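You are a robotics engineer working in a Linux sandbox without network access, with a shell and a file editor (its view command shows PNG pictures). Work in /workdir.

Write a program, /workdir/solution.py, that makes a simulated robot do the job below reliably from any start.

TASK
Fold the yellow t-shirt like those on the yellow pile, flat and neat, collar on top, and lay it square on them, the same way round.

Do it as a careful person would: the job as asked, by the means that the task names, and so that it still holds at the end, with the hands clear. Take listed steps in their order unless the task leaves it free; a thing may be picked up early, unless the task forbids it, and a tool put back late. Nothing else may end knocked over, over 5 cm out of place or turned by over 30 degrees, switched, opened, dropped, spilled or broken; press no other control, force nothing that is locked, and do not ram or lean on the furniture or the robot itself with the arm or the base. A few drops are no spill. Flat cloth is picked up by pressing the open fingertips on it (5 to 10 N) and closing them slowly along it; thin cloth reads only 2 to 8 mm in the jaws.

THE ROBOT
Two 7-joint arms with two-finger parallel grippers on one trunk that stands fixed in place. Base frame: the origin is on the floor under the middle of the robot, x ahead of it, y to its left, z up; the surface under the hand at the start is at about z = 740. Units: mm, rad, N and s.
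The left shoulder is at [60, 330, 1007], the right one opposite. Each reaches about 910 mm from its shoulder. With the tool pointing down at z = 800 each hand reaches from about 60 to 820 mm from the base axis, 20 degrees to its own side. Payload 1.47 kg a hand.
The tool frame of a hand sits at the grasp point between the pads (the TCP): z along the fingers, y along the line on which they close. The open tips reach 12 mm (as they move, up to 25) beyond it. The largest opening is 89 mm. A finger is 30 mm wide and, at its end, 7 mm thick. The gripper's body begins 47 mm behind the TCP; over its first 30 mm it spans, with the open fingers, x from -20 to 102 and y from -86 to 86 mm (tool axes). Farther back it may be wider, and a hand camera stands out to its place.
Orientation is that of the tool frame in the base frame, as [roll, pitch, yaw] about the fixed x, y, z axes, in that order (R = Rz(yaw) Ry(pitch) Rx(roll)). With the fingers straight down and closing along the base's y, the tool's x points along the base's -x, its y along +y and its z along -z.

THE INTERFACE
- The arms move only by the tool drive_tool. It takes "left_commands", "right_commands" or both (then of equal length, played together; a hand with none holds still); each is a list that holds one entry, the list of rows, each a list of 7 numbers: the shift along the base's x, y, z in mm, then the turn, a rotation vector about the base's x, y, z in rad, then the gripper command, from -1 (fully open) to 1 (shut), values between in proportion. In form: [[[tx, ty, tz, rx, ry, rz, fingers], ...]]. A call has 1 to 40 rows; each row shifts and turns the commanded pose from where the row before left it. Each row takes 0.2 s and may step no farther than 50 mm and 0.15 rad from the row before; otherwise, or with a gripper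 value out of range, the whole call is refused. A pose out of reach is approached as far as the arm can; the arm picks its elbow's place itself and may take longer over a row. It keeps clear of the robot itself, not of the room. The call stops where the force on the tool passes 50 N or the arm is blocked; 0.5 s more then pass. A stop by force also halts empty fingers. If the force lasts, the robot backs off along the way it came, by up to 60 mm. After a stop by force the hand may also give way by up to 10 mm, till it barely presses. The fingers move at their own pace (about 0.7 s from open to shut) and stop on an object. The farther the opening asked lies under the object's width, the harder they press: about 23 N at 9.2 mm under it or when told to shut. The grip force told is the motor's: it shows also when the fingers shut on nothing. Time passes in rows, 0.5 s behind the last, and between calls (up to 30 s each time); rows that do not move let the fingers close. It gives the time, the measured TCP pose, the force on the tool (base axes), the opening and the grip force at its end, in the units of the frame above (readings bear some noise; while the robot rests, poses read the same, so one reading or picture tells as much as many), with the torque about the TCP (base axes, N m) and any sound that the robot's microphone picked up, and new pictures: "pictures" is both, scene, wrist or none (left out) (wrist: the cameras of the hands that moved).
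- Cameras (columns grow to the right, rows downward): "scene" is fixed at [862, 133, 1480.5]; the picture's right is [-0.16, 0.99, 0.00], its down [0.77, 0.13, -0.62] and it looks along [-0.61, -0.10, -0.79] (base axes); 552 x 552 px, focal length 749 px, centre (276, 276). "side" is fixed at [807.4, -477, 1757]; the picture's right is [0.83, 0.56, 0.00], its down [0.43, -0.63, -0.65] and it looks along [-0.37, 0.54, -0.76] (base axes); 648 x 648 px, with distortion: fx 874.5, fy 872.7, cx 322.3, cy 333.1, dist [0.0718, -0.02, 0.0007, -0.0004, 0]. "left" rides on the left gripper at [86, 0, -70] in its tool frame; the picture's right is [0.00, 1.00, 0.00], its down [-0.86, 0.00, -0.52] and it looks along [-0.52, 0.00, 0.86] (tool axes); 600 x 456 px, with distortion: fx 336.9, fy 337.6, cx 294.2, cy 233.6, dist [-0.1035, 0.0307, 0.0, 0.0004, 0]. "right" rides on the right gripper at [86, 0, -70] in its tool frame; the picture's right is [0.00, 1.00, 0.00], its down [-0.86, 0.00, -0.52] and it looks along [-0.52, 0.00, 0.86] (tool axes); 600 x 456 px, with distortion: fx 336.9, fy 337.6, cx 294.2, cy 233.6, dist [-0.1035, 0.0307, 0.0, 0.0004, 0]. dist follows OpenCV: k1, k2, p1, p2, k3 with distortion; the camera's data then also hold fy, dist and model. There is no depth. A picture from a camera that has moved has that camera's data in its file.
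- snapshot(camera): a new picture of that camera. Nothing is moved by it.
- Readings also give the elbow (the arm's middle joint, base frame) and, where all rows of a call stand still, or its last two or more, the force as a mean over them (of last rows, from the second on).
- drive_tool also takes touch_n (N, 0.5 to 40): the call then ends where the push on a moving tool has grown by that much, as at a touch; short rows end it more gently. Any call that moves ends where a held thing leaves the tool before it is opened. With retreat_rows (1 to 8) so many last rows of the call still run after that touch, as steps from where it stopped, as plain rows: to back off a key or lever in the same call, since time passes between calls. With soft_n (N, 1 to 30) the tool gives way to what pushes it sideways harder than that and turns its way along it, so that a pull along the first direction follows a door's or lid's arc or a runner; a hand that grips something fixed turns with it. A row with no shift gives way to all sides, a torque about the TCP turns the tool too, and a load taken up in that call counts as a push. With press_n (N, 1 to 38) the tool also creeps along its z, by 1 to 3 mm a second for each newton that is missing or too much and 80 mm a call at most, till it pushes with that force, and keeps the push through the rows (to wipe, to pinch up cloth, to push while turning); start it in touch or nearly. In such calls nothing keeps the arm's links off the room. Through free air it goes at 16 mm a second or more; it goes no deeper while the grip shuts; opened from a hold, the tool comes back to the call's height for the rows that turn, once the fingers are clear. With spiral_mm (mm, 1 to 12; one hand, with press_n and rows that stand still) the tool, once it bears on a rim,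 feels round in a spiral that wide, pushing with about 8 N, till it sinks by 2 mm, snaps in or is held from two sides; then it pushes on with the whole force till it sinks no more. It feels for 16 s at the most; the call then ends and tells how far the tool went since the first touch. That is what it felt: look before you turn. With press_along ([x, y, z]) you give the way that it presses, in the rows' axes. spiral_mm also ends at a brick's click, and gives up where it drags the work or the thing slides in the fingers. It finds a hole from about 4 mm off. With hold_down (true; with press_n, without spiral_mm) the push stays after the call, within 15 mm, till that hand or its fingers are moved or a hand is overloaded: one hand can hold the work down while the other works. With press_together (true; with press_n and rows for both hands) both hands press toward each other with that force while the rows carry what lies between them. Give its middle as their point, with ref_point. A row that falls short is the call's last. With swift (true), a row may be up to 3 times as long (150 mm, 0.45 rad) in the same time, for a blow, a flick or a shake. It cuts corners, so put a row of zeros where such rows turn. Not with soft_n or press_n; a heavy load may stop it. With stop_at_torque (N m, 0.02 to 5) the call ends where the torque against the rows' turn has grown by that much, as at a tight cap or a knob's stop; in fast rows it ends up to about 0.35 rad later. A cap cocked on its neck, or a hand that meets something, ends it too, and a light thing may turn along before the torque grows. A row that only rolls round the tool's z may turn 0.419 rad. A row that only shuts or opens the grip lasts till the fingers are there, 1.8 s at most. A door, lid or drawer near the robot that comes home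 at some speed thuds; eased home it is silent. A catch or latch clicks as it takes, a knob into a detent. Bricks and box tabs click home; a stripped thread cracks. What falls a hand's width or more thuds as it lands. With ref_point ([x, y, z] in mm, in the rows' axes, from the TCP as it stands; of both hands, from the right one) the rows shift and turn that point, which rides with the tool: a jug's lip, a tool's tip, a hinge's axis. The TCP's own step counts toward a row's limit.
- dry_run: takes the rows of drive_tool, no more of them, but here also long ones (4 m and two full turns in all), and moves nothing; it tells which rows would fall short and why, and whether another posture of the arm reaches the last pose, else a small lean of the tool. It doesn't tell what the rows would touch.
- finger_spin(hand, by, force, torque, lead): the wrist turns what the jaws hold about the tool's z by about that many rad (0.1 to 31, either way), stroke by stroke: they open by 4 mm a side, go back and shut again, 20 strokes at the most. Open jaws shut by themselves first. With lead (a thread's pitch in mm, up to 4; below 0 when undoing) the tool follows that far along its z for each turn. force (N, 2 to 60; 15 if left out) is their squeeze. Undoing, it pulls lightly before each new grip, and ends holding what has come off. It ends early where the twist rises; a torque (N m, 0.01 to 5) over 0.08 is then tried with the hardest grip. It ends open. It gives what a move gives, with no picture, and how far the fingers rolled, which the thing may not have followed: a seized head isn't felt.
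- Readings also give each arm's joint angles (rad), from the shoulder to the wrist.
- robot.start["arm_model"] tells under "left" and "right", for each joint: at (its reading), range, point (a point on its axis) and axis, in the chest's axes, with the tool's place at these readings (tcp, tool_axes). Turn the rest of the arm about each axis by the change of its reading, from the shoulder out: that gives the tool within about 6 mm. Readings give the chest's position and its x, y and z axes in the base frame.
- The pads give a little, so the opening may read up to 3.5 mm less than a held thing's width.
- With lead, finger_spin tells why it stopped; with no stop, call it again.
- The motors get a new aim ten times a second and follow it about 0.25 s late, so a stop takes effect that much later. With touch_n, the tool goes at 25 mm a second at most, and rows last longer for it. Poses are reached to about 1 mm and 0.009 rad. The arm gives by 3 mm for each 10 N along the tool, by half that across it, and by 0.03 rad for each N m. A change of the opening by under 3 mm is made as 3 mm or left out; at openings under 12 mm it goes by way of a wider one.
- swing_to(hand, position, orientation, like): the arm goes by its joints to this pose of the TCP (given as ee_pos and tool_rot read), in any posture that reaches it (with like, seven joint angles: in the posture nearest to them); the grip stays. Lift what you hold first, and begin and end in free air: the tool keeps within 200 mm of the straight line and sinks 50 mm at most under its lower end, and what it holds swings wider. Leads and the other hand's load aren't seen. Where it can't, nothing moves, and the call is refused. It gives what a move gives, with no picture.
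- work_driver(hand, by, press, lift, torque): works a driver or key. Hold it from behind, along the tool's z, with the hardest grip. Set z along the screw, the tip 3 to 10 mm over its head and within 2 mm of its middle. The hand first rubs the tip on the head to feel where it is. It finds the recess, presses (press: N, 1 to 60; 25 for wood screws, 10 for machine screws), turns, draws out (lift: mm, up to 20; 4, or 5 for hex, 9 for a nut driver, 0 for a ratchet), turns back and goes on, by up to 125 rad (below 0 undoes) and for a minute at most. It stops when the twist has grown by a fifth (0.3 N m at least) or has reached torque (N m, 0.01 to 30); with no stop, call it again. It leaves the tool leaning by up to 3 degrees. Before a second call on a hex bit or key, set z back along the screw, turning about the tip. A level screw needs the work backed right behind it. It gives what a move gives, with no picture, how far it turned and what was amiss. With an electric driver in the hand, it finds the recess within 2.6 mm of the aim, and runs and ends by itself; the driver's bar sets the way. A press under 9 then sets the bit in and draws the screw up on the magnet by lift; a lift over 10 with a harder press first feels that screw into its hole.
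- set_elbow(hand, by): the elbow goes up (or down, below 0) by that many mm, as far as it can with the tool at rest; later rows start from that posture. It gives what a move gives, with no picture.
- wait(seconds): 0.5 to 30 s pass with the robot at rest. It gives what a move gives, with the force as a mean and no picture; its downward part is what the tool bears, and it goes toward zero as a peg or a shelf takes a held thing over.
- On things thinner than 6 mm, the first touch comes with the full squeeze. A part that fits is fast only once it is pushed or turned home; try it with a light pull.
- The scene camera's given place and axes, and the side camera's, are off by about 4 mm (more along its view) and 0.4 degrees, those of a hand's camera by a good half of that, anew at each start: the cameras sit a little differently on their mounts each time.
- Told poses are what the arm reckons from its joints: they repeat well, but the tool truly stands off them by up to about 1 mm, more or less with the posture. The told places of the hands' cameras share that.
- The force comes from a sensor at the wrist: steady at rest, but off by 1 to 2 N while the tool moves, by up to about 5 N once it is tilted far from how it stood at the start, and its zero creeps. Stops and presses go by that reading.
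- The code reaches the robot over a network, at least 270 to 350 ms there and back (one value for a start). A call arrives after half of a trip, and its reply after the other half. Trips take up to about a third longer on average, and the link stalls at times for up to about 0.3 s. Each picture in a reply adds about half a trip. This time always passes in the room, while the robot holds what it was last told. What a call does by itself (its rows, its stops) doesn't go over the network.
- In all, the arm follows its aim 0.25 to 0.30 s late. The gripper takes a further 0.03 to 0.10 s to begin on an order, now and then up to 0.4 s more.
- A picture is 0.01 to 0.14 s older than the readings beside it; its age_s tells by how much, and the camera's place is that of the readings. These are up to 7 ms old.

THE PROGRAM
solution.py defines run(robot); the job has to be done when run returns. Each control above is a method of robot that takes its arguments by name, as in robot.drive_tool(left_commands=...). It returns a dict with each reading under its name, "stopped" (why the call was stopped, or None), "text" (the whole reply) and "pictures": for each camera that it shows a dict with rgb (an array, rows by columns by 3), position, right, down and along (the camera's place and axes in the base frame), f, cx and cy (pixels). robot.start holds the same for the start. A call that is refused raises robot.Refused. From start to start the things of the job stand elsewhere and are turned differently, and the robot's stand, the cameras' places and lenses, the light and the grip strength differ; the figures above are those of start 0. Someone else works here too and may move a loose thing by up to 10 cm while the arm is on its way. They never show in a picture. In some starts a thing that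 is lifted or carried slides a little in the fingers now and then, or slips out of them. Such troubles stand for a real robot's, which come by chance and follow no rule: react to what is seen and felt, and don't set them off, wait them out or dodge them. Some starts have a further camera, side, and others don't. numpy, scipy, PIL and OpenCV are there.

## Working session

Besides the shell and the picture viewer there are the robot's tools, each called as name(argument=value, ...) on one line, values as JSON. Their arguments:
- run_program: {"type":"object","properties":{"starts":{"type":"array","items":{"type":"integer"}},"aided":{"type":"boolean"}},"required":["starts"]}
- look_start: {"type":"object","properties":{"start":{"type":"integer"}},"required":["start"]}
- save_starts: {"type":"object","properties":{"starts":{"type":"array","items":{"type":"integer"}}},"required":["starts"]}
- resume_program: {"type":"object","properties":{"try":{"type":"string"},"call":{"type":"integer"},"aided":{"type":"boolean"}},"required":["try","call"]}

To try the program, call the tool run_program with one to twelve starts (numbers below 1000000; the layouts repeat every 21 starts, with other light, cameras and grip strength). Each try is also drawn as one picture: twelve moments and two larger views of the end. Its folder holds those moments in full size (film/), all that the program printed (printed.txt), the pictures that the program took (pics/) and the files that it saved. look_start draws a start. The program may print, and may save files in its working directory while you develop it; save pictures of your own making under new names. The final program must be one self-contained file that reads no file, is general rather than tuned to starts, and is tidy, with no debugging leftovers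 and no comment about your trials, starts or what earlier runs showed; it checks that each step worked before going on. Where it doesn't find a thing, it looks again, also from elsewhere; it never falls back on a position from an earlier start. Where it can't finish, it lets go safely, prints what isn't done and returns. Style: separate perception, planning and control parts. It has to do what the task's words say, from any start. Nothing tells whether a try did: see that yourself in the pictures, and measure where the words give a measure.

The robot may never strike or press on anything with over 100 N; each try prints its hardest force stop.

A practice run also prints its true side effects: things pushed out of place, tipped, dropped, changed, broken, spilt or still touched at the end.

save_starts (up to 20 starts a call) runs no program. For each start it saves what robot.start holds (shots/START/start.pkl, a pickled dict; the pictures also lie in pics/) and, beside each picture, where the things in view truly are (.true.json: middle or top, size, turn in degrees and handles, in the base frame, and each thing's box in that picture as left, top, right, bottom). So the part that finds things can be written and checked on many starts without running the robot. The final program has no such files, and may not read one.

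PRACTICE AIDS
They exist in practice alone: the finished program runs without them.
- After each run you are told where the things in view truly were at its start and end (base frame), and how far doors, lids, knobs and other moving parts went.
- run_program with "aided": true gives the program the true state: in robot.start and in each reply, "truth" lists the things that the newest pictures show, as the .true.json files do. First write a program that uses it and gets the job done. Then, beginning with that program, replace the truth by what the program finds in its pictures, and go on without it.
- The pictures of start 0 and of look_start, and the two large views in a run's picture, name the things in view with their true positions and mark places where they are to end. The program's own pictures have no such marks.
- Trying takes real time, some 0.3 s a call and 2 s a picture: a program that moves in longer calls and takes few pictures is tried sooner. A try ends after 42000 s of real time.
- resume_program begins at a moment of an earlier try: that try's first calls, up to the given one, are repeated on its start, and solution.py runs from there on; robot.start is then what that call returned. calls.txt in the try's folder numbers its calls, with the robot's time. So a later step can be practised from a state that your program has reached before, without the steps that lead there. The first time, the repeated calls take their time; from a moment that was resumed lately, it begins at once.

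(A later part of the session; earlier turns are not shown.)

```bash
cd /workdir && cat src/c_plan.py
```

```text
# ======================================================================================
# Planning
# ======================================================================================

SHOULDERS = {"left": 60 + 330j, "right": 60 - 330j}
SHOULDER_HEIGHT = 1007.0 - TABLE_Z
UPPER_ARM, FOREARM, ELBOW_CRANK, WRIST_OFFSET, HAND_LENGTH = 297.7, 351.2, 0.223, 76.0, 271.4
MAST, MAST_RADIUS = -20 + 0j, 100.0
FINGERTIP = 24.4  # how far nearly shut fingers reach beyond the TCP
# The hand as balls: x, y, z from the fingertips in tool axes, and radius.
HAND_BALLS = np.array([(0, 18, -19, 16), (0, -18, -19, 16), (0, 0, -55, 30), (0, 55, -95, 32), (0, -55, -95, 32),
                       (84, 0, -100, 32), (0, 0, -130, 48), (0, 0, -200, 45), (0, 0, -280, 55)], float)
RADII = np.concatenate([HAND_BALLS[:, 3], np.full(4, 55.0)])
WALL_RADII = np.concatenate([HAND_BALLS[:, 3] + 20, np.full(4, 130.0)])  # the arm picks its elbow's place itself
ORDERS = ((0, 1), (1, 0))  # which of two grips the left and the right hand take
UNFOLDABLE = 9.0           # the cost of a site from which the shirt has to be moved again
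BEARINGS = np.exp(2j * np.pi * np.arange(24) / 24)


def finger_reach(opening):
    """How far the fingertips reach beyond the TCP at this opening."""
    return np.sqrt(55 ** 2 - (opening / 2 - 9) ** 2) - 30


@dataclass
class Pose:
    """Where a hand's fingertips are and how it is held. Yaw and lean may be arrays."""
    point: complex
    height: float  # of the lowest edge of the fingertips over the table
    yaw: complex   # the side on which the camera stands out; the jaws close across it
    lean: complex  # the way the fingers point off the vertical, and by how many rad

    def axes(self):
        zero = np.zeros(np.shape(self.yaw))
        spin = Rotation.from_rotvec(np.stack([zero, zero, np.angle(self.yaw)], -1))
        tilt = Rotation.from_rotvec(np.stack([np.imag(self.lean), -np.real(self.lean), zero], -1))
        return tilt.as_matrix() @ spin.as_matrix() * [1, -1, -1]

    def tip(self, axes):
        return in_space(self.point, self.height + 13 * np.abs(axes[..., 2, 0]) + 10 * np.abs(axes[..., 2, 1]))


def penalty(value, fine, limit):
    """Zero up to the fine value, one at the limit and infinite beyond it."""
    share = np.maximum((value - fine) / (limit - fine), 0)
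    return np.where(share > 1, np.inf, share ** 2)


def cheapest(ways):
    """Out of ways that begin with their cost."""
    return min(ways, key=lambda way: way[0])


def posture(hand, poses):
    """Balls that fill the arm with its elbow up in each of these poses, and the cost of its joints' strain."""
    axes = poses.axes()
    tip, along = poses.tip(axes), axes[..., 2]
    shoulder = in_space(SHOULDERS[hand], SHOULDER_HEIGHT)
    flange = tip - HAND_LENGTH * along - shoulder
    forearm = normed(flange)
    for _ in range(2):
        aside = normed(forearm - dot(forearm, along) * along)
        wrist = flange - WRIST_OFFSET * aside
        out = normed(wrist)
        stretch = dot(wrist, out)
        up = normed([0, 0, 1] - out[:, 2:] * out)
        ahead = np.clip((stretch ** 2 + UPPER_ARM ** 2 - FOREARM ** 2) / (2 * stretch), -UPPER_ARM, UPPER_ARM)
        elbow = ahead * out + np.sqrt(UPPER_ARM ** 2 - ahead ** 2) * up
        hinge, line = np.cross(up, out), normed(wrist - elbow)
        forearm = np.cos(ELBOW_CRANK) * line + np.sin(ELBOW_CRANK) * np.cross(hinge, line)
    twist, bend, roll = np.arccos(np.clip([dot(np.cross(aside, along), hinge), dot(forearm, along), dot(aside, axes[..., 0])], -1, 1))
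    strain = (0.4 * penalty(stretch, 585, 630) + 0.8 * penalty(-stretch, -290, -185) + 0.4 * penalty(twist, 1.0, 2.1)
              + 0.4 * penalty(-bend, -0.45, -0.1) + 0.6 * penalty(roll, 1.4, 2.5))
    palm = tip[:, None] + np.swapaxes(axes @ HAND_BALLS[:, :3].T, 1, 2)
    arm = shoulder + wrist[:, None] + np.linspace(0, 1, 4)[:, None] * (elbow - wrist)[:, None]
    return np.concatenate([palm, arm], 1), strain[:, 0]


@dataclass
class Hold:
    """Two grips by which the whole shirt is lifted, to be laid down again with the hands leading."""
    grips: np.ndarray      # where they lie on the table
    places: np.ndarray     # where they are on the shirt, seen from its back
    lead: complex          # the way the hands go in that frame
    length: float          # of what hangs below the hands
    footprint: np.ndarray  # points that the shirt covers once it lies
    next_grips: np.ndarray = None  # where it may have to be taken next; None if its parts are not known

    def course(self, site, order):
        """Where the hands are, as (points, height), when they begin and when they end laying it at a site."""
        end = {hand: site.world(self.places[i]) for hand, i in zip(HANDS, order)}
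        back = site.turn * self.lead * (self.length + P["extra"])
        return ({hand: point - back for hand, point in end.items()}, self.length + 5.0), (end, P["end"])


@dataclass
class Fold:
    """Grips that are turned over a line, all in the shirt's frame."""
    grips: np.ndarray
    line: complex    # a point of the line
    across: complex  # the way over it
    layers: float    # how thick the cloth lies under the grips when they are over, in mm
    takeup: float    # by how much the grips stop short of their mirror images

    def goals(self):
        goals = self.grips + self.across * (2 * np.real((self.line - self.grips) / self.across) - self.takeup)
        return goals + P["tension"] * unit(goals - goals[::-1])

    def route(self, frame, hands):
        """The arcs of the hands, given as {hand: index of its grip}."""
        ways = self.goals() - self.grips
        return [({hand: frame.world(self.grips[i] + share * ways[i]) for hand, i in hands.items()},
                 {hand: share * self.layers + rise * abs(ways[i]) for hand, i in hands.items()}, 1)
                for share, rise in ((0.12, 0.2), (0.35, 0.33), (0.6, 0.31), (0.85, 0.16), (1.0, 0.0))]

    def for_one_hand(self):
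        """The same fold as strokes of one hand, and what doing it so costs."""
        if self.across == 1j:
            return [replace(self, grips=self.grips.mean(keepdims=True))], P["one_cross"]
        return [replace(self, grips=np.array([grip])) for grip in self.grips], P["one_side"]


def side_fold(side, corner, sleeve, line=PILE_HALF.real):
    return Fold(np.array([corner, sleeve]), side * line, -side + 0j, P["layers"], P["takeup"])


def cross_fold(corners):
    return Fold(np.array(corners), -2j * PILE_HALF.imag, 1j, P["layers2"], P["takeup2"])


FOOTPRINT = both_halves(np.array([0, 54, 140 - 45j, 185 - 75j, 215 - 120j, 205 - 195j, 158 - 260j, 156 - 340j, 153 - 418j,
                                  80 - 420j, -421j, 80 - 300j, -210j, 80 - 130j]))
USUAL_HEM, USUAL_SHOULDERS, USUAL_SPINE = (np.array([grip, mirrored(grip)]) for grip in (135 - 406j, 130 - 55j, 70 - 200j))


def usual_folds():
    return [side_fold(side, side * 140 - 400j, side * 195 - 115j) for side in (1, -1)] + [cross_fold([72 - 408j, -72 - 408j])]


class Planner:
    """Chooses how the hands are held and where the shirt goes, given the table and the pile."""

    def __init__(self, table, pile):
        self.table, self.pile = table, pile

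    # ---- quick guesses, for many places at once

    def off_pile(self, points, height=0.0):
        """Distance of points from the pile; below zero inside it."""
        local = self.pile.local(points)
        over = np.abs(local.real) - PILE_HALF.real - 4, np.abs(local.imag) - PILE_HALF.imag - 4, height - PILE_HEIGHT
        return np.sqrt(sum(np.maximum(part, 0) ** 2 for part in over)) + np.minimum(np.maximum(np.maximum(*over[:2]), over[2]), 0)

    def reach_cost(self, hand, point, height=0.0):
        """How hard it is for a hand to work at these points."""
        distance = np.abs(point - SHOULDERS[hand])
        return (penalty(distance, 690, 860 + 0.08 * min(height, 400)) + penalty(-distance, -390, -280)
                + penalty(-np.real(point), -300, -225) + penalty(-self.table.off_walls(point), -170, -100))

    def pair_cost(self, left, right, height=0.0):
        """The same for both hands at once; they work best side by side."""
        twist = np.abs(np.angle((left - right) / 1j))
        return self.reach_cost("left", left, height) + self.reach_cost("right", right, height) + penalty(twist, 0.5, 2.1)

    def stroke_cost(self, sites, *places):
        """The same for taking one or two grips through these places on the shirt, with the hands that suit best."""
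        points = [[sites.world(grip) for grip in grips] for grips in places]
        if len(places[0]) == 1:
            return np.min([np.max([self.reach_cost(hand, at[0]) for at in points], 0) for hand in HANDS], 0)
        return np.min([np.max([self.pair_cost(at[i], at[j]) for at in points], 0) for i, j in ORDERS], 0)

    def folding_cost(self, sites):
        """How hard it is to fold a shirt at these sites and to take it from there."""
        cost = np.minimum(self.pair_cost(*(sites.world(grip) for grip in USUAL_SPINE)),
                          P["one_carry"] + self.stroke_cost(sites, USUAL_SPINE.mean(keepdims=True)))
        for fold in usual_folds():
            parts, extra = fold.for_one_hand()
            cost += np.minimum(self.stroke_cost(sites, fold.grips, fold.goals()),
                               extra + sum(self.stroke_cost(sites, part.grips, part.goals()) for part in parts))
        return cost

    def free_cost(self, points):
        """How badly cloth at these points (last axis) comes near the table's edge or the pile."""
        return 1.5 * penalty(-self.table.margin(points).min(-1), -50, 5) + 1.5 * penalty(-self.off_pile(points).min(-1), -70, -8)

    def free_spot(self, hand):
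        """A place with room for the shirt that both hands reach, and this one with ease."""
        spots = MAP[::10, ::10].ravel()
        room = np.minimum(self.table.margin(spots), self.off_pile(spots))
        shared = sum(np.minimum(self.reach_cost(either, spots), 2) for either in HANDS)
        return spots[np.argmin(self.reach_cost(hand, spots) + shared + 3 * penalty(-room, -240, 0))]

    # ---- how to hold the hands

    def options(self, hand, poses, cost):
        """The best of one hand's possible poses, with their balls and costs."""
        balls, strain = posture(hand, poses)
        points, heights = balls[..., 0] + 1j * balls[..., 1], balls[..., 2] - TABLE_Z
        by_pile = self.off_pile(points, heights) - RADII
        room = np.min([by_pile, heights - RADII, np.abs(points - MAST) - MAST_RADIUS - RADII, self.table.off_walls(points) - WALL_RADII], 0)
        cost = cost + strain + penalty(-room[:, 2:].min(1), -20, -5) + 0.3 * penalty(-by_pile[:, :2].min(1), -2, 3)
        best = np.argsort(cost)[:30]
        return [Pose(poses.point, poses.height, poses.yaw[i], poses.lean[i]) for i in best], balls[best], cost[best]

    @staticmethod
    def stance(choices):
        """The cost and the best pose for each hand out of its options, with the arms clear of each other."""
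        if len(choices) == 1:
            (hand, (poses, _, cost)), = choices.items()
            return cost[0], {hand: poses[0]}
        (lefts, a, cost_a), (rights, b, cost_b) = choices["left"], choices["right"]
        gaps = cdist(a.reshape(-1, 3), b.reshape(-1, 3)).reshape(*a.shape[:2], *b.shape[:2]) - RADII[:, None, None] - RADII
        cost = cost_a[:, None] + cost_b + penalty(-gaps.min((1, 3)), -50, -15)
        i, j = np.unravel_index(np.argmin(cost), cost.shape)
        return cost[i, j], {"left": lefts[i], "right": rights[j]}

    def pinch(self, points, ridges, height=0.0, askew=1.3):
        """The cost and the stance of pinching up pleats, with the cameras on the sides that the ridges point to."""
        turns, tilts = (a.ravel() for a in np.meshgrid(BEARINGS[np.abs(np.angle(BEARINGS)) < askew + 0.1],
                                                       [-0.2, 0.0, 0.2, 0.35, 0.5, 0.65, 0.8]))
        cost = (turns.imag / 0.7) ** 2 + ((tilts - 0.3) / 0.9) ** 2
        return self.stance({hand: self.options(hand, Pose(point, height, ridges[hand] * turns, ridges[hand] * turns * tilts),
                                               cost + 0.5 * penalty(-self.table.margin(point), -35, -14))
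                            for hand, point in points.items()})

    def carry(self, stance, route, most=np.inf):
        """The cost and the stances of a route of (points, height, turn of the held cloth); gives up over the most cost."""
        leans = np.append(0, np.outer([0.15, 0.3, 0.5, 0.7, 0.9, 1.1, 1.3], BEARINGS))
        twists, shifts = (a.ravel() for a in np.meshgrid(np.exp(0.3j * np.arange(-3, 4)), np.arange(-1, len(leans))))
        square = {hand: pose.yaw for hand, pose in stance.items()}
        stances, worst = [], 0.0
        for points, heights, turn in route:
            choices = {}
            for hand, point in points.items():
                height = heights[hand] if isinstance(heights, dict) else heights
                square[hand] *= turn
                yaw, kept = square[hand] * twists, stance[hand].lean * turn
                lean = np.where(shifts < 0, kept, leans[shifts])
                cost = (0.8 * np.angle(twists) ** 2 + 0.3 * np.abs(yaw - stance[hand].yaw * turn) ** 2 + 0.6 * np.abs(lean - kept) ** 2
                        + np.abs(lean) ** 2 * 8 / (20 + height) + 2 * np.minimum(np.real(lean / yaw), 0) ** 2)
                near = cost < 2.5
                choices[hand] = self.options(hand, Pose(point, height, yaw[near], lean[near]), cost[near])
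            cost, stance = self.stance(choices)
            if cost >= most:
                return np.inf, []
            stances.append(stance)
            worst = max(worst, cost)
        return worst, stances

    def handle(self, points, ridge, route, **pinching):
        """The cost and the stances of pinching at these points and carrying the cloth along a route."""
        starts = [self.pinch(points, {hand: sense * ridge for hand, sense in zip(points, senses)}, **pinching)
                  for senses in product((1, -1), repeat=len(points))]
        best = np.inf, []
        for cost, stance in sorted(starts, key=lambda way: way[0]):
            if cost + 0.2 < best[0]:
                worst, stances = self.carry(stance, route, (best[0] - cost) / 0.7)
                best = cheapest([best, (cost + 0.7 * worst, [stance] + stances)])
        return best

    # ---- spreading

    def sites(self, hold, order):
        """Different sites for laying the held shirt, as (cost, site); the best first."""
        x, y, turn = (a.ravel() for a in np.meshgrid(np.arange(self.table.front + 10, 930, 15), np.arange(-600, 720, 15),
                                                     np.exp(1j * np.radians(np.arange(0, 360, 7.5)))))
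        sites = Frame(x + 1j * y, turn)
        start, end = hold.course(sites, order)
        cost = self.pair_cost(*start[0].values(), start[1]) + self.pair_cost(*end[0].values())
        sites, cost = sites[np.isfinite(cost)], cost[np.isfinite(cost)]
        cost += self.free_cost(sites[:, None].world(hold.footprint))
        sites, cost = sites[np.isfinite(cost)], cost[np.isfinite(cost)]
        middle = sites.world(hold.footprint.mean())
        if hold.next_grips is None:
            cost += 2 * sum(np.minimum(self.reach_cost(hand, middle), 3) + penalty(np.abs(middle - SHOULDERS[hand]), 500, 1500)
                            for hand in HANDS)
        else:
            cost += np.minimum(self.folding_cost(sites), UNFOLDABLE) + np.minimum(self.stroke_cost(sites, hold.next_grips), 4)
        for _ in range(24):
            if np.isfinite(cost).any():
                site = sites[np.argmin(cost)]
                yield cost.min(), site
                cost[(np.abs(np.angle(sites.turn / site.turn)) < 0.3) & (np.abs(sites.origin - site.origin) < 130)] = np.inf

    def rise(self, points, span, height):
        """A route that lifts what both hands hold until it hangs free over the table."""
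        middle = (points["left"] + points["right"]) / 2
        middle = np.clip(middle.real, max(440, self.table.front + 100), 560) + 1j * np.clip(middle.imag, -100, 100)
        middle = middle.real + 1j * min(middle.imag, self.table.walls[1] - 400)
        top = {"left": middle + 0.5j * span, "right": middle - 0.5j * span}
        return [(points, 120.0, 1)] + glide((points, 120.0), (top, height))

    @staticmethod
    def laying(hold, order, site, now):
        """The routes from (points, height) to where laying begins, and from there to its end."""
        start, end = hold.course(site, order)
        return glide(now, (start[0], max(now[1], start[1]))), glide(start, end)

    def taking_cost(self, grips):
        """The cost of pinching two grips and lifting them."""
        choices = [dict(zip(HANDS, grips[list(order)])) for order in ORDERS]
        return min(self.handle(points, unit(grips[0] - grips[1]), self.rise(points, abs(grips[0] - grips[1]), 400.0))[0] for points in choices)

    def spreading(self, hold):
        """The cost of lifting the shirt by a hold and laying it down, with the site and the stances.

        The stances come as the pinch, the way through the air and the way down on to the table.
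        """
        best = np.inf, None, None, None, None
        for order in ORDERS:
            points = dict(zip(HANDS, hold.grips[list(order)]))
            taking = self.pair_cost(*points.values())
            for cost, site in self.sites(hold, order) if np.isfinite(taking) else []:
                if taking + cost + 0.7 < best[0]:
                    rise = self.rise(points, abs(hold.places[0] - hold.places[1]), hold.length + 70)
                    approach, descent = self.laying(hold, order, site, rise[-1][:2])
                    effort, stances = self.handle(points, unit(points["left"] - points["right"]), rise + approach + descent)
                    if stances:
                        effort += min(self.taking_cost(site.world(hold.next_grips)), 5)
                        best = cheapest([best, (taking + cost + effort, site, stances[0], stances[1:-len(descent)], stances[-len(descent):])])
        return best

    # ---- folding

    def stroke(self, fold, frame, hands):
        points = {hand: frame.world(fold.grips[i]) for hand, i in hands.items()}
        cost, stances = self.handle(points, 1j * frame.turn * fold.across, fold.route(frame, hands))
        return cost + 0.5 * min(self.stroke_cost(frame, fold.grips, fold.goals()), 3), stances

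    def fold(self, fold, frame):
        """The cost of a fold and its strokes, each as stances from the pinch on."""
        cost, stances = cheapest(self.stroke(fold, frame, dict(zip(HANDS, order))) for order in ORDERS)
        parts, extra = fold.for_one_hand()
        strokes = [cheapest(self.stroke(part, frame, {hand: 0}) for hand in HANDS) for part in parts]
        return cheapest([(cost, [stances]), (extra + sum(way[0] for way in strokes), [way[1] for way in strokes])])

    # ---- laying it on the pile

    def landing(self, grips, length):
        """Where the hands are, as (points, height), when the hanging packet meets the pile, and when it lies."""
        over = {hand: self.pile.world(-grip.real + 1j * (length / 2 + 22)) for hand, grip in grips.items()}
        goals = {hand: point - 1j * self.pile.turn * length for hand, point in over.items()}
        return (over, PILE_HEIGHT + length + 10), (goals, PILE_HEIGHT + P["spine_h"])

    def descent(self, grips, length):
        (over, high), end = self.landing(grips, length)
        return glide((over, high - 25), end, 80.0)

    def delivery(self, frame, grips, length):
        """The cost and the stances of lifting the folded shirt by its spine and laying it face up on the pile.

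        The stances come as the pinch, the way through the air and the way down on to the pile.
        """
        points = {hand: frame.world(grip) for hand, grip in grips.items()}
        over, descent = self.landing(grips, length)[0], self.descent(grips, length)
        lifted = {hand: point + 0.6j * frame.turn * length for hand, point in points.items()}, over[1]
        angle = np.angle(-self.pile.turn / frame.turn)
        turns = [None] if len(grips) == 2 else [angle, angle - np.copysign(2 * np.pi, angle)]
        lift = [(points, 40.0, 1)] + glide((points, 40.0), lifted, 250.0)
        cost, stances = cheapest(self.handle(points, frame.turn, lift + glide(lifted, over, angle=turn) + descent, askew=0.55)
                                 for turn in turns)
        return cost + (len(grips) == 1) * P["one_carry"], stances[:1], stances[1:-len(descent)], stances[-len(descent):]


def glide(start, end, step=150.0, angle=None):
    """A route from one (points, height) to another; what two hands hold turns with them and is not stretched."""
    (a, low), (b, high) = start, end
    middles = [np.mean(list(points.values())) for points in (a, b)]
    growth, angle = 1.0, angle or 0.0
    if len(a) == 2:
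        spans = [(points["left"] - points["right"]) / 1j for points in (a, b)]
        growth, angle = abs(spans[1] / spans[0]), np.angle(spans[1]) - np.angle(spans[0])
    count = int(np.ceil(max(np.hypot(abs(middles[1] - middles[0]), high - low) / step, abs(angle) / 0.5, 1)))
    route = []
    for share in np.arange(1, count + 1) / count:
        frame = Frame(middles[0] + share * (middles[1] - middles[0]), np.exp(1j * angle * share) * (1 + share * (growth - 1)))
        route.append(({hand: frame.world(point - middles[0]) for hand, point in a.items()},
                      low + share * (high - low), np.exp(1j * angle / count)))
    return route


def look_pose(hand, target, height):
    """The pose that holds a hand's camera this high, as nearly over the target as it can."""
    offset = target - SHOULDERS[hand]
    out = np.clip(abs(offset), 430, 640)
    pose = Pose(0j, 0.0, unit(offset), unit(offset) * (0.34 + np.arctan2(abs(offset) - out, height)))
    axes = pose.axes()
    tip = in_space(SHOULDERS[hand] + unit(offset) * out, height) - axes @ [86, 0, -70 - FINGERTIP]
    return Pose(tip[0] + 1j * tip[1], tip[2] - pose.tip(axes)[2], pose.yaw, pose.lean)


def looking_hand(table, target, height):
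    """The hand that looks down on a target best."""
    def cost(hand):
        pose = look_pose(hand, target, height)
        balls, _ = posture(hand, replace(pose, yaw=np.array([pose.yaw]), lean=np.array([pose.lean])))
        room = np.min(table.off_walls(1j * balls[..., 1]) - WALL_RADII)
        return abs(abs(target - SHOULDERS[hand]) - 540) + 4 * max(10 - room, 0)
    return min(HANDS, key=cost)


def rest_pose(hand):
    """A pose from which a hand neither hides the table nor hinders the other one."""
    return Pose(SHOULDERS[hand] + 300, 380.0, 1 + 0j, 0.1 + 0j)
```

```bash
cd /workdir && cat src/d_ctrl.py src/e_job.py
```

```text
# ======================================================================================
# Control
# ======================================================================================

WIDE_OPEN, PINCH_OPEN, SHUT = 89.0, 34.0, 0.0
PINCH_FORCE = 6.0
HOVER = 110.0
ELBOW_UP = [0.0, -0.3, 0.0, 1.3, 0.0, 1.2, 0.0]


class Arms:
    """Moves the hands through poses and reads their sensors."""

    def __init__(self, robot, table):
        self.robot, self.table, self.reading = robot, table, robot.start
        self.jaws = {hand: WIDE_OPEN for hand in HANDS}

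    # ---- sensing

    def tcp(self, hand):
        return np.array(self.reading[hand + "_ee_pos"], float)

    def axes(self, hand):
        return Rotation.from_euler("xyz", self.reading[hand + "_tool_rot"]).as_matrix()

    def tip(self, hand):
        return self.tcp(hand) + FINGERTIP * self.axes(hand)[:, 2]

    def pose(self, hand):
        axes, tip = self.axes(hand), self.tip(hand)
        lean = unit(complex(*axes[:2, 2])) * np.arccos(np.clip(-axes[2, 2], -1, 1))
        yaw = unit(complex(*Rotation.from_rotvec([-lean.imag, lean.real, 0]).apply(axes[:, 0])[:2]))
        level = Pose(complex(*tip[:2]), 0.0, yaw, lean)
        return Pose(level.point, tip[2] - level.tip(axes)[2], yaw, lean)

    def stance(self, hands=HANDS):
        return {hand: self.pose(hand) for hand in hands}

    def opening(self, hand):
        return self.reading[hand + "_gripper_width"]

    def holds(self, hand):
        return self.jaws[hand] == SHUT and self.opening(hand) > 0.7

    def swivel(self, hand):
        """How far the elbow stands to the left of the upright plane through shoulder and wrist."""
        wrist = complex(*(self.tip(hand) - HAND_LENGTH * self.axes(hand)[:, 2])[:2]) - SHOULDERS[hand]
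        return np.imag((complex(*self.reading[hand + "_elbow"][:2]) - SHOULDERS[hand]) / unit(wrist))

    def is_wound(self, hand):
        """Whether the upper arm or the forearm is twisted far about itself."""
        joints = self.reading[hand + "_joint angles"]
        return max(abs(joints[2]), abs(joints[4])) > 1.6

    def photo(self, hand):
        picture = self.robot.snapshot(camera=hand)["pictures"][hand]
        return Photo(picture, self.tcp(hand), self.axes(hand), self.opening(hand))

    # ---- moving

    def swing(self, hand, pose):
        """Go to a pose by the joints, ending with the elbow up and the wrist unwound."""
        axes = pose.axes()
        self.reading = self.robot.swing_to(hand=hand, position=(pose.tip(axes) - FINGERTIP * axes[:, 2]).tolist(),
                                           orientation=Rotation.from_matrix(axes).as_euler("xyz").tolist(), like=ELBOW_UP)
        if self.reading["stopped"]:
            raise Setback(f"a swing was stopped: {self.reading['stopped']}")

    def raise_elbows(self, hands):
        """Bring elbows back up that have sunk to the side."""
        for hand in hands:
            beside_wall = self.table.off_walls(1j * self.reading[hand + "_elbow"][1]) < 150
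            if abs(self.swivel(hand)) > (40 if beside_wall else 110):
                note("swivel", float(self.swivel(hand)))
                self.reading = self.robot.set_elbow(hand=hand, by=120)
                note("swivel", float(self.swivel(hand)))

    def drive(self, rows, **options):
        """Play rows of (shift, turn) for each hand, with the jaws as they are set; gives why they were stopped."""
        by_wall = any(self.table.off_walls(SHOULDERS[hand]) < 260 for hand in rows)
        count = P["chunk"] if by_wall and not options else 40  # short calls let the elbows be watched
        for first in range(0, len(next(iter(rows.values()))), count):
            self.raise_elbows(rows)
            commands = {hand + "_commands": [[[*map(float, row), command(self.jaws[hand])] for row in steps[first:first + count]]]
                        for hand, steps in rows.items()}
            self.reading = self.robot.drive_tool(**commands, **options)
            if self.reading["stopped"]:
                break
        return self.reading["stopped"]

    def rows_through(self, stances, paces):
        """Rows that lead the fingertips straight from stance to stance, so many mm in each row."""
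        now = {hand: (self.tip(hand), self.axes(hand)) for hand in stances[0]}
        rows = {hand: [] for hand in now}
        for stance, pace in zip(stances, np.broadcast_to(paces, len(stances))):
            goal = {hand: (pose.tip(pose.axes()), pose.axes()) for hand, pose in stance.items()}
            shifts = {hand: goal[hand][0] - now[hand][0] for hand in now}
            turns = {hand: Rotation.from_matrix(goal[hand][1] @ now[hand][1].T).as_rotvec() for hand in now}
            count = max(int(np.ceil(max(np.linalg.norm(shifts[hand]) / pace, np.linalg.norm(turns[hand]) / 0.14, 0.1))) for hand in now)
            for hand, (tip, axes) in now.items():
                shares = np.linspace(0, 1, count + 1)[:, None]
                tcps = tip + shares * shifts[hand] - FINGERTIP * Rotation.from_rotvec(shares * turns[hand]).apply(axes[:, 2])
                rows[hand] += [np.append(shift, turns[hand] / count) for shift in np.diff(tcps, axis=0)]
            now = goal
        return rows

    def follow(self, stances, paces=45.0, jaws=None, touch=None):
        """Move through stances; with touch, gives whether that force ended the move early."""
        if jaws is not None:
            self.jaws.update({hand: jaws for hand in stances[0]})
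        stopped = self.drive(self.rows_through(stances, paces), **({"touch_n": touch} if touch else {}))
        if stopped and touch:
            return True
        if stopped:
            raise Setback(f"a move was stopped: {stopped}")
        for hand, pose in stances[-1].items():
            if np.linalg.norm(pose.tip(pose.axes()) - self.tip(hand)) > 15:
                raise Setback(f"the {hand} hand fell short of its goal")
        return False

    def travel(self, stance, jaws):
        """Bring empty hands to a stance in free air, by the joints if the straight way is barred."""
        try:
            self.follow([stance], jaws=jaws)
        except Setback:
            for poses in ({hand: rest_pose(hand) for hand in HANDS}, stance):
                for hand, pose in poses.items():
                    self.swing(hand, pose)
        for hand, pose in stance.items():
            if self.is_wound(hand):
                with suppress(self.robot.Refused):
                    self.swing(hand, pose)

    # ---- handling cloth

    def pinch(self, stance, opening, thickness, shift=0j):
        """From above, press the open fingertips on the cloth and shut them, shifting the hands meanwhile."""
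        self.follow([raised(stance, thickness + 45)], jaws=opening)
        self.follow([raised(stance, thickness)], 10, touch=10)
        openings = np.concatenate([np.full(P["still"], opening), np.linspace(opening, SHUT, P["shut"] + 1)[1:]])
        shifts = -np.diff(openings, prepend=opening) / opening * shift
        rises = np.diff(np.maximum.accumulate(finger_reach(openings)), prepend=finger_reach(opening)) * P["rise"]
        rows = [np.column_stack([pairs(shifts), rises, np.zeros((len(rises), 3)), command(openings)]).tolist()]
        self.jaws.update({hand: SHUT for hand in stance})
        self.reading = self.robot.drive_tool(**{hand + "_commands": rows for hand in stance}, press_n=PINCH_FORCE, press_along=[0, 0, -1])
        if self.reading["stopped"] or not all(self.holds(hand) for hand in stance):
            raise Setback("a pinch took no cloth")

    def carry(self, stances, paces):
        """Move with cloth in the fingers and make sure that it is still there."""
        self.follow(stances, paces)
        if not all(self.holds(hand) for hand in stances[0]):
            raise Setback("the cloth slipped out of the fingers")

    def release(self, stance, away=0j):
        """Open the fingers, stroke what they held flat in the given direction and lift them."""
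        with suppress(Setback):
            self.follow([raised(stance, 0, away * 0.5 * PINCH_OPEN)], 6, jaws=PINCH_OPEN)
            self.follow([raised(stance, 2, away * P["sweep"]), raised(stance, 30, away * (P["sweep"] + 8)),
                         raised(stance, HOVER, away * (P["sweep"] + 8))], [12, 20, 45])
        self.lift(stance)

    def lift(self, hands):
        """Open these hands and raise them, a little towards their shoulders, until they are clear of the table's things."""
        for hand in hands:
            pose = self.pose(hand)
            if self.jaws[hand] == SHUT:
                self.jaws[hand] = PINCH_OPEN
                self.drive({hand: [np.zeros(6)]})
            if pose.height < HOVER - 10:
                with suppress(Setback):
                    self.follow([raised({hand: pose}, 25), raised({hand: pose}, HOVER + 20 - pose.height, 25 * unit(SHOULDERS[hand] - pose.point))], 20)


def command(opening):
    return 1 - 2 * opening / WIDE_OPEN


def raised(stance, by, shift=0j):
    return {hand: Pose(pose.point + shift, pose.height + by, pose.yaw, pose.lean) for hand, pose in stance.items()}


# ======================================================================================
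# The job
# ======================================================================================

LOOK_HEIGHT, CLOSE_HEIGHT = 570.0, 440.0
SHOULDER_ARC, NECK_ARC = 150.0, 72.0  # how far from the middle of the neck the upper edge is taken


class Job:
    """Looks at the shirt, takes the step that its state calls for, and looks again."""

    def __init__(self, robot):
        self.table = Table()
        self.arms = Arms(robot, self.table)
        self.plan = None
        self.cloth = None
        self.near = 550 + 100j  # where to look for the shirt
        self.meant = None       # the form that the last fold was to give
        self.passes = []        # the holds by which the shirt has been spread
        self.last_grips = []    # where the hands last laid it down
        self.setbacks = 0       # in a row

    # ---- looking

    def photo_of(self, target, height=LOOK_HEIGHT):
        """A picture from above; the other hand keeps out of the way."""
        hand = looking_hand(self.table, target, height)
        self.arms.travel({h: look_pose(h, target, height) if h == hand else rest_pose(h) for h in HANDS}, WIDE_OPEN)
        self.arms.drive({hand: [np.zeros(6)]})
        photo = self.arms.photo(hand)
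        self.table.add(photo.top_view(0))
        return photo

    def survey(self):
        """Find the table and the pile, and roughly the shirt."""
        for hand in HANDS:
            self.arms.swing(hand, look_pose(hand, 540 + 0.88j * SHOULDERS[hand].imag, LOOK_HEIGHT))
        photos = [self.arms.photo(hand) for hand in HANDS]
        for photo in photos:
            self.table.add(photo.top_view(0))
        for target in (720 - 400j, 720 + 0j, 720 + 400j, 450 - 550j, 450 + 550j, 400 + 0j):
            piles = [pile for photo in photos for pile in find_piles(photo, self.table)]
            if piles:
                break
            photos.append(self.photo_of(target))
        else:
            raise Setback("the pile is not to be seen")
        self.plan = Planner(self.table, piles[0])
        cloth = Cloth(photos, self.table, self.plan.pile)
        self.near = cloth.middle if cloth.found else self.near

    def pile_in(self, photo):
        """The pile as this picture shows it, or None."""
        return next((pile for pile in find_piles(photo, self.table) if abs(pile.origin - self.plan.pile.origin) < 140), None)

    def find_pile(self):
        """Look at the pile again, as it may have been moved; gives False if something covers it."""
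        for height in (CLOSE_HEIGHT, LOOK_HEIGHT):
            pile = self.pile_in(self.photo_of(self.plan.pile.origin, height))
            if pile is not None:
                self.plan.pile = pile
                return True
        return False

    def look(self):
        """See the whole shirt, from more places if one picture does not show all of it."""
        photos, target = [], self.near
        elsewhere = [450 + 0j, 500 + 400j, 500 - 400j, 800 + 200j, 800 - 200j]
        while len(photos) < 6:
            photos.append(self.photo_of(target))
            self.cloth = Cloth(photos, self.table, self.plan.pile)
            if not self.cloth.found:
                target = elsewhere[(len(photos) - 1) % len(elsewhere)]
            elif len(self.cloth.unseen) >= 5:
                target = (self.cloth.unseen[len(self.cloth.unseen) // 2] + self.cloth.middle) / 2
            else:
                break
        if self.cloth.found:
            self.near = self.cloth.middle

    # ---- taking hold and letting go

    def inset(self):
        """How far inside its edge the cloth is taken; it varies after a setback."""
        return P["fold_inset"] + 6.0 * (self.setbacks % 3)

    def hover(self, stance, opening):
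        idle = {hand: rest_pose(hand) for hand in HANDS if hand not in stance}
        self.arms.travel({**raised(stance, HOVER + 60), **idle}, opening)
        self.arms.follow([raised(stance, HOVER)])

    def take(self, stance, opening=PINCH_OPEN, thickness=5.0, shift=0j):
        """Pinch the cloth, after a look from close by that it still lies there."""
        self.hover(stance, opening)
        if not all(self.cloth.still_at(self.arms.photo(hand), pose.point) for hand, pose in stance.items()):
            raise Setback("the shirt has been moved")
        self.arms.pinch(stance, opening, thickness, shift)

    def put_down(self, hand):
        """Lay what one hand holds on a free part of the table."""
        pose, spot = self.arms.pose(hand), self.plan.free_spot(hand)
        along = 1j * unit(spot - SHOULDERS[hand]) * np.sign(SHOULDERS[hand].imag)
        above = {hand: spot - 100 * along}, 430.0
        route = [({hand: pose.point}, max(pose.height, 200.0), 1)]
        route += glide(route[0][:2], above) + glide(above, ({hand: spot + 100 * along}, 50.0))
        self.near, self.meant = spot, None
        _, stances = self.plan.carry({hand: pose}, route)
        if stances:
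            self.arms.follow(stances, 35)
        self.arms.lift([hand])

    def let_go(self):
        """Put down whatever still hangs in the fingers, and lift the open hands."""
        holding = [hand for hand in HANDS if self.arms.holds(hand) and self.arms.pose(hand).height > 130][:1]
        others = [hand for hand in HANDS if hand not in holding]
        with suppress(Setback, self.arms.robot.Refused):
            self.arms.lift(others)
            for hand in holding:
                self.arms.follow([{other: rest_pose(other) for other in others}])
                self.put_down(hand)
        with suppress(Setback, self.arms.robot.Refused):
            self.arms.lift(HANDS)

    def fetch(self, points, height=0.0):
        """Take the shirt with one hand at whichever of these points suits best, and put it on a free spot."""
        cost, stance = cheapest(self.plan.pinch({hand: point}, {hand: unit(point - SHOULDERS[hand])}, height)
                                for hand in HANDS for point in points)
        if not np.isfinite(cost):
            raise Setback("the shirt is out of reach")
        self.hover(stance, P["tip_open"])
        self.arms.pinch(stance, P["tip_open"], 25.0)
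        self.put_down(*stance)

    # ---- spreading

    def holds(self):
        """The holds that the shirt offers: by the hem and by the shoulders."""
        cloth, holds = self.cloth, {}
        sides = np.array([-1, 1] if cloth.print_area > 300 else [1, -1])
        hem, neck = cloth.hem(), cloth.neck()
        if hem is not None:
            grips = np.array(hem) + unit(hem[0] - hem[1]) * (np.array([-1, 1]) * (self.inset() + 5) + 1j * self.inset())
            half = min(HEM_HALF - self.inset() - 5, abs(grips[0] - grips[1]) / 2 + 8) + P["slack"] / 2
            length = SHIRT_LENGTH - self.inset() - 2
            holds["hem"] = Hold(grips, sides * half - 1j * length, -1j, length, FOOTPRINT, USUAL_SHOULDERS)
        if neck is not None:
            arc = NECK_ARC if self.meant and self.meant.folded else P["arc"]
            index, at = cloth.onward(neck, np.array([arc, -arc])), int(arc / STEP)
            place = HALF_SHAPE[at] - 1j * self.inset() * unit(HALF_SHAPE[at + 5] - HALF_SHAPE[at - 5])
            holds["shoulders"] = Hold(cloth.along(index) + self.inset() * cloth.inward(index),
                                      sides * (place.real + P["slack"] / 2) + 1j * place.imag, 1j,
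                                      SHIRT_LENGTH + place.imag, FOOTPRINT, USUAL_HEM)
        return holds

    def spread(self):
        """Lift the shirt by the best hold that it offers and lay it down flatter."""
        ways = []
        for name, hold in self.holds().items():
            if self.passes[-3:] != 3 * [name]:
                cost, *way = self.plan.spreading(hold)
                note("way", name, cost, way[0])
                ways.append((cost + 6 * (self.passes[-1:] == [name]), name, hold, *way))
        if not any(np.isfinite(way[0]) for way in ways):
            return self.shake_out()
        _, name, hold, site, stance, flight, descent = cheapest(ways)
        self.take(stance)
        self.passes.append(name)
        self.lay(hold, site, flight, descent)

    def far_tips(self):
        """The stances that take and lift two far corners of the outline, other than those just laid down; or None."""
        cloth, plan = self.cloth, self.plan
        tips = cloth.along(cloth.tips(0.55))
        bulk = [np.sum(np.abs(MAP[cloth.mask] - tip) < 40) for tip in tips]
        grips = tips + (self.inset() + 2) * unit(cloth.middle - tips)
        just_held = [any(abs(tip - grip) < 80 for grip in self.last_grips) for tip in tips]
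        ways = []
        for i, j in combinations(range(len(tips)), 2):
            span = abs(grips[i] - grips[j])
            merit = span + 0.05 * (bulk[i] + bulk[j]) - 200 * (just_held[i] and just_held[j])
            ways += [(plan.pair_cost(*grips[list(order)]) * 15 - merit, span, dict(zip(HANDS, grips[list(order)])))
                     for order in ((i, j), (j, i)) if span > 150]
        for _, span, points in sorted((way for way in ways if np.isfinite(way[0])), key=lambda way: way[0])[:8]:
            rise = plan.rise(points, span, 420.0)
            apart = plan.rise(points, 440.0, 420.0)[-1][:2]
            _, stances = plan.handle(points, unit(points["left"] - points["right"]), rise + [(*apart, 1)])
            if stances:
                return stances[:-1]
        return None

    def shake_out(self):
        """Lift the shirt by two far corners of its outline, stretch it and lay it down."""
        stances = self.far_tips()
        if stances is None:
            return self.fetch(self.cloth.inner_points())
        self.take(stances[0], P["tip_open"], 8.0)
        self.passes.append("tips")
        self.meant = None
        self.arms.carry(stances[1:], 35)
        half = self.stretch(stances[-1]) / 2
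        outline = both_halves(np.array([25j, half / 2 + 25j, half + 35 + 25j, half + 10 - 100j, half - 220j, 110 - 350j, -350j, 90 - 170j]))
        hold, stance = Hold(None, np.array([half, -half]), 1j, 350.0, outline), self.arms.stance()
        now = {hand: pose.point for hand, pose in stance.items()}, stance["left"].height
        ways = [(np.inf, None, None, None)]
        for order in ORDERS:
            for cost, site in self.plan.sites(hold, order):
                if cost < cheapest(ways)[0]:
                    approach, descent = self.plan.laying(hold, order, site, now)
                    effort, stances = self.plan.carry(stance, approach + descent)
                    ways.append((cost + effort, site, stances[:len(approach)], stances[len(approach):]))
        cost, site, flight, descent = cheapest(ways)
        note("tips", cost, site)
        if not np.isfinite(cost):
            raise Setback("there is no room to lay the shirt down")
        self.lay(hold, site, flight, descent)

    def stretch(self, stance):
        """Draw the hands apart until the cloth is taut; gives how far apart they may be."""
        middle = (stance["left"].point + stance["right"].point) / 2
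        apart = {"left": raised(stance, 0, middle + 255j - stance["left"].point)["left"],
                 "right": raised(stance, 0, middle - 255j - stance["right"].point)["right"]}
        taut = self.arms.follow([apart], 5, touch=2.4)
        if not all(self.arms.holds(hand) for hand in HANDS):
            raise Setback("the cloth slipped out of the fingers")
        return abs(self.arms.pose("left").point - self.arms.pose("right").point) - (14 if taut else 0)

    def lay(self, hold, site, flight, descent):
        """Let the hanging shirt touch the table with its lower end, and draw it out flat."""
        self.near, self.meant = site.world(hold.footprint.mean()), None
        self.arms.carry(flight + descent, [35] * len(flight) + [P["pace"]] * len(descent))
        self.arms.release(descent[-1], site.turn * hold.lead)
        self.last_grips = [pose.point for pose in descent[-1].values()]

    # ---- folding

    def next_folds(self, form):
        """The folds that may come next, with the forms that they give."""
        cloth, frame, inset = self.cloth, form.frame, self.inset()
        if len(form.folded) == 2:
            return [(cross_fold([cloth.corner_grip(frame, side, 20 + 1j * inset) for side in (1, -1)]), form)]
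        line = PILE_HALF.real + np.clip(sum(PILE_HALF.real - reach for reach in form.folded.values()) * 0.6, -8, 8)
        return [(side_fold(side, cloth.corner_grip(frame, side, inset + 18j), cloth.sleeve_grip(frame, side, inset + 3), line),
                 replace(form, folded={**form.folded, side: line})) for side in (1, -1) if side not in form.folded]

    def fold(self, form):
        """Make the next fold; gives False if the hands cannot make all that are next where the shirt lies."""
        ways = [(*self.plan.fold(fold, form.frame), fold, meant) for fold, meant in self.next_folds(form)]
        note("folds", [way[0] for way in ways], [len(way[1]) for way in ways])
        cost, strokes, fold, meant = max(ways, key=lambda way: way[0])
        if not np.isfinite(cost):
            return False
        note("grips", fold.grips, fold.goals())
        across = form.frame.turn * fold.across
        for stances in strokes:
            self.take(stances[0], thickness=fold.layers / 2, shift=across * PINCH_OPEN / 2)
            self.meant = meant
            self.arms.carry(stances[1:], 15)
            self.arms.release(stances[-1], across)
        return True

    # ---- laying it on the pile

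    def deliver(self, form):
        """Lift the folded shirt by its spine and lay it on the pile; gives False if it is out of reach."""
        corners = np.array([self.cloth.corner_grip(form.frame, side, 24 + 1j * (self.inset() + 5)) for side in (1, -1)])
        middle = (form.folded[1] - form.folded[-1]) / 2
        frame = Frame(form.frame.world(middle), form.frame.turn)
        choices = [dict(zip(HANDS, corners - middle))] + [{hand: 1j * corners.imag.mean()} for hand in HANDS]
        ways = [(*self.plan.delivery(frame, grips, form.length), grips) for grips in choices]
        note("delivery", [way[0] for way in ways])
        cost, pinch, flight, descent, grips = cheapest(ways)
        if not np.isfinite(cost):
            return False
        self.take(pinch[0], P["spine_open"], PACKET_HEIGHT)
        self.arms.carry(flight, 30)
        self.meant = None
        if self.pile_moved(grips):
            now = {hand: pose.point for hand, pose in flight[-1].items()}, self.plan.landing(grips, form.length)[0][1]
            route = glide(now, self.plan.landing(grips, form.length)[0]) + self.plan.descent(grips, form.length)
            _, descent = self.plan.carry(flight[-1], route)
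            if not descent:
                raise Setback("the pile has been moved out of reach")
        self.arms.carry(descent, 15)
        self.arms.release(descent[-1], -1j * self.plan.pile.turn)
        return True

    def pile_moved(self, hands):
        """Whether the cameras of the hands that hang over the pile see it in a new place."""
        piles = [pile for pile in (self.pile_in(self.arms.photo(hand)) for hand in hands) if pile is not None]
        note("piles", [self.plan.pile.local(pile.origin) for pile in piles])
        moved = bool(piles) and all(abs(pile.origin - self.plan.pile.origin) > 12 for pile in piles)
        if moved:
            self.plan.pile = Frame(np.mean([pile.origin for pile in piles]), unit(np.mean([pile.turn for pile in piles])))
        return moved

    def lies_on_pile(self):
        """Whether the shirt on top of the pile shows its print in the right place and keeps within the edges."""
        pile = self.plan.pile
        for height in (CLOSE_HEIGHT, LOOK_HEIGHT):
            photo = self.photo_of(pile.origin, height)
            for top in find_piles(photo, self.table, PILE_HEIGHT + PACKET_HEIGHT):
                off, askew = pile.local(top.origin), np.angle(top.turn / pile.turn)
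                note("top", off, float(np.degrees(askew)), [overhang(photo, self.table, pile, a) for a in (5, 10, 15, 20)])
                if max(abs(off.real), abs(off.imag)) < 24 and abs(askew) < 0.2 and overhang(photo, self.table, pile, 22) < 200:
                    return True
        return False

    def take_off_pile(self):
        self.fetch(self.plan.pile.world(np.array([0, 50j, -50j])), PILE_HEIGHT)

    # ---- one step after the other

    def advance(self):
        """Look, and take the next step; gives True once the shirt lies on the pile."""
        if self.plan is None:
            self.survey()
        self.find_pile()
        self.look()
        if not self.cloth.found:
            self.take_off_pile()
            return False
        form = self.cloth.form(self.meant) if self.setbacks < 4 else None
        note("form", *([form.frame, form.length, str({k: round(float(v)) for k, v in form.folded.items()})] if form else []))
        if form is not None and form.doubled:
            if self.deliver(form):
                if self.lies_on_pile() or P.get("halt"):
                    return True
                self.take_off_pile()
                return False
        elif form is not None and self.fold(form):
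            return False
        if self.meant is not None and P.get("halt"):
            return True
        if self.setbacks % 6 == 5:
            self.fetch(self.cloth.inner_points())
        else:
            self.spread()
        return False


def run(robot):
    job = Job(robot)
    for _ in range(P["rounds"]):
        try:
            if job.advance():
                print("Done: the shirt lies folded on the pile.")
                return
            job.setbacks = 0
        except (Setback, robot.Refused) as trouble:
            print("Setback:", trouble)
            job.setbacks += 1
            job.let_go()
    print("Not done: the shirt does not lie folded on the pile.")
```

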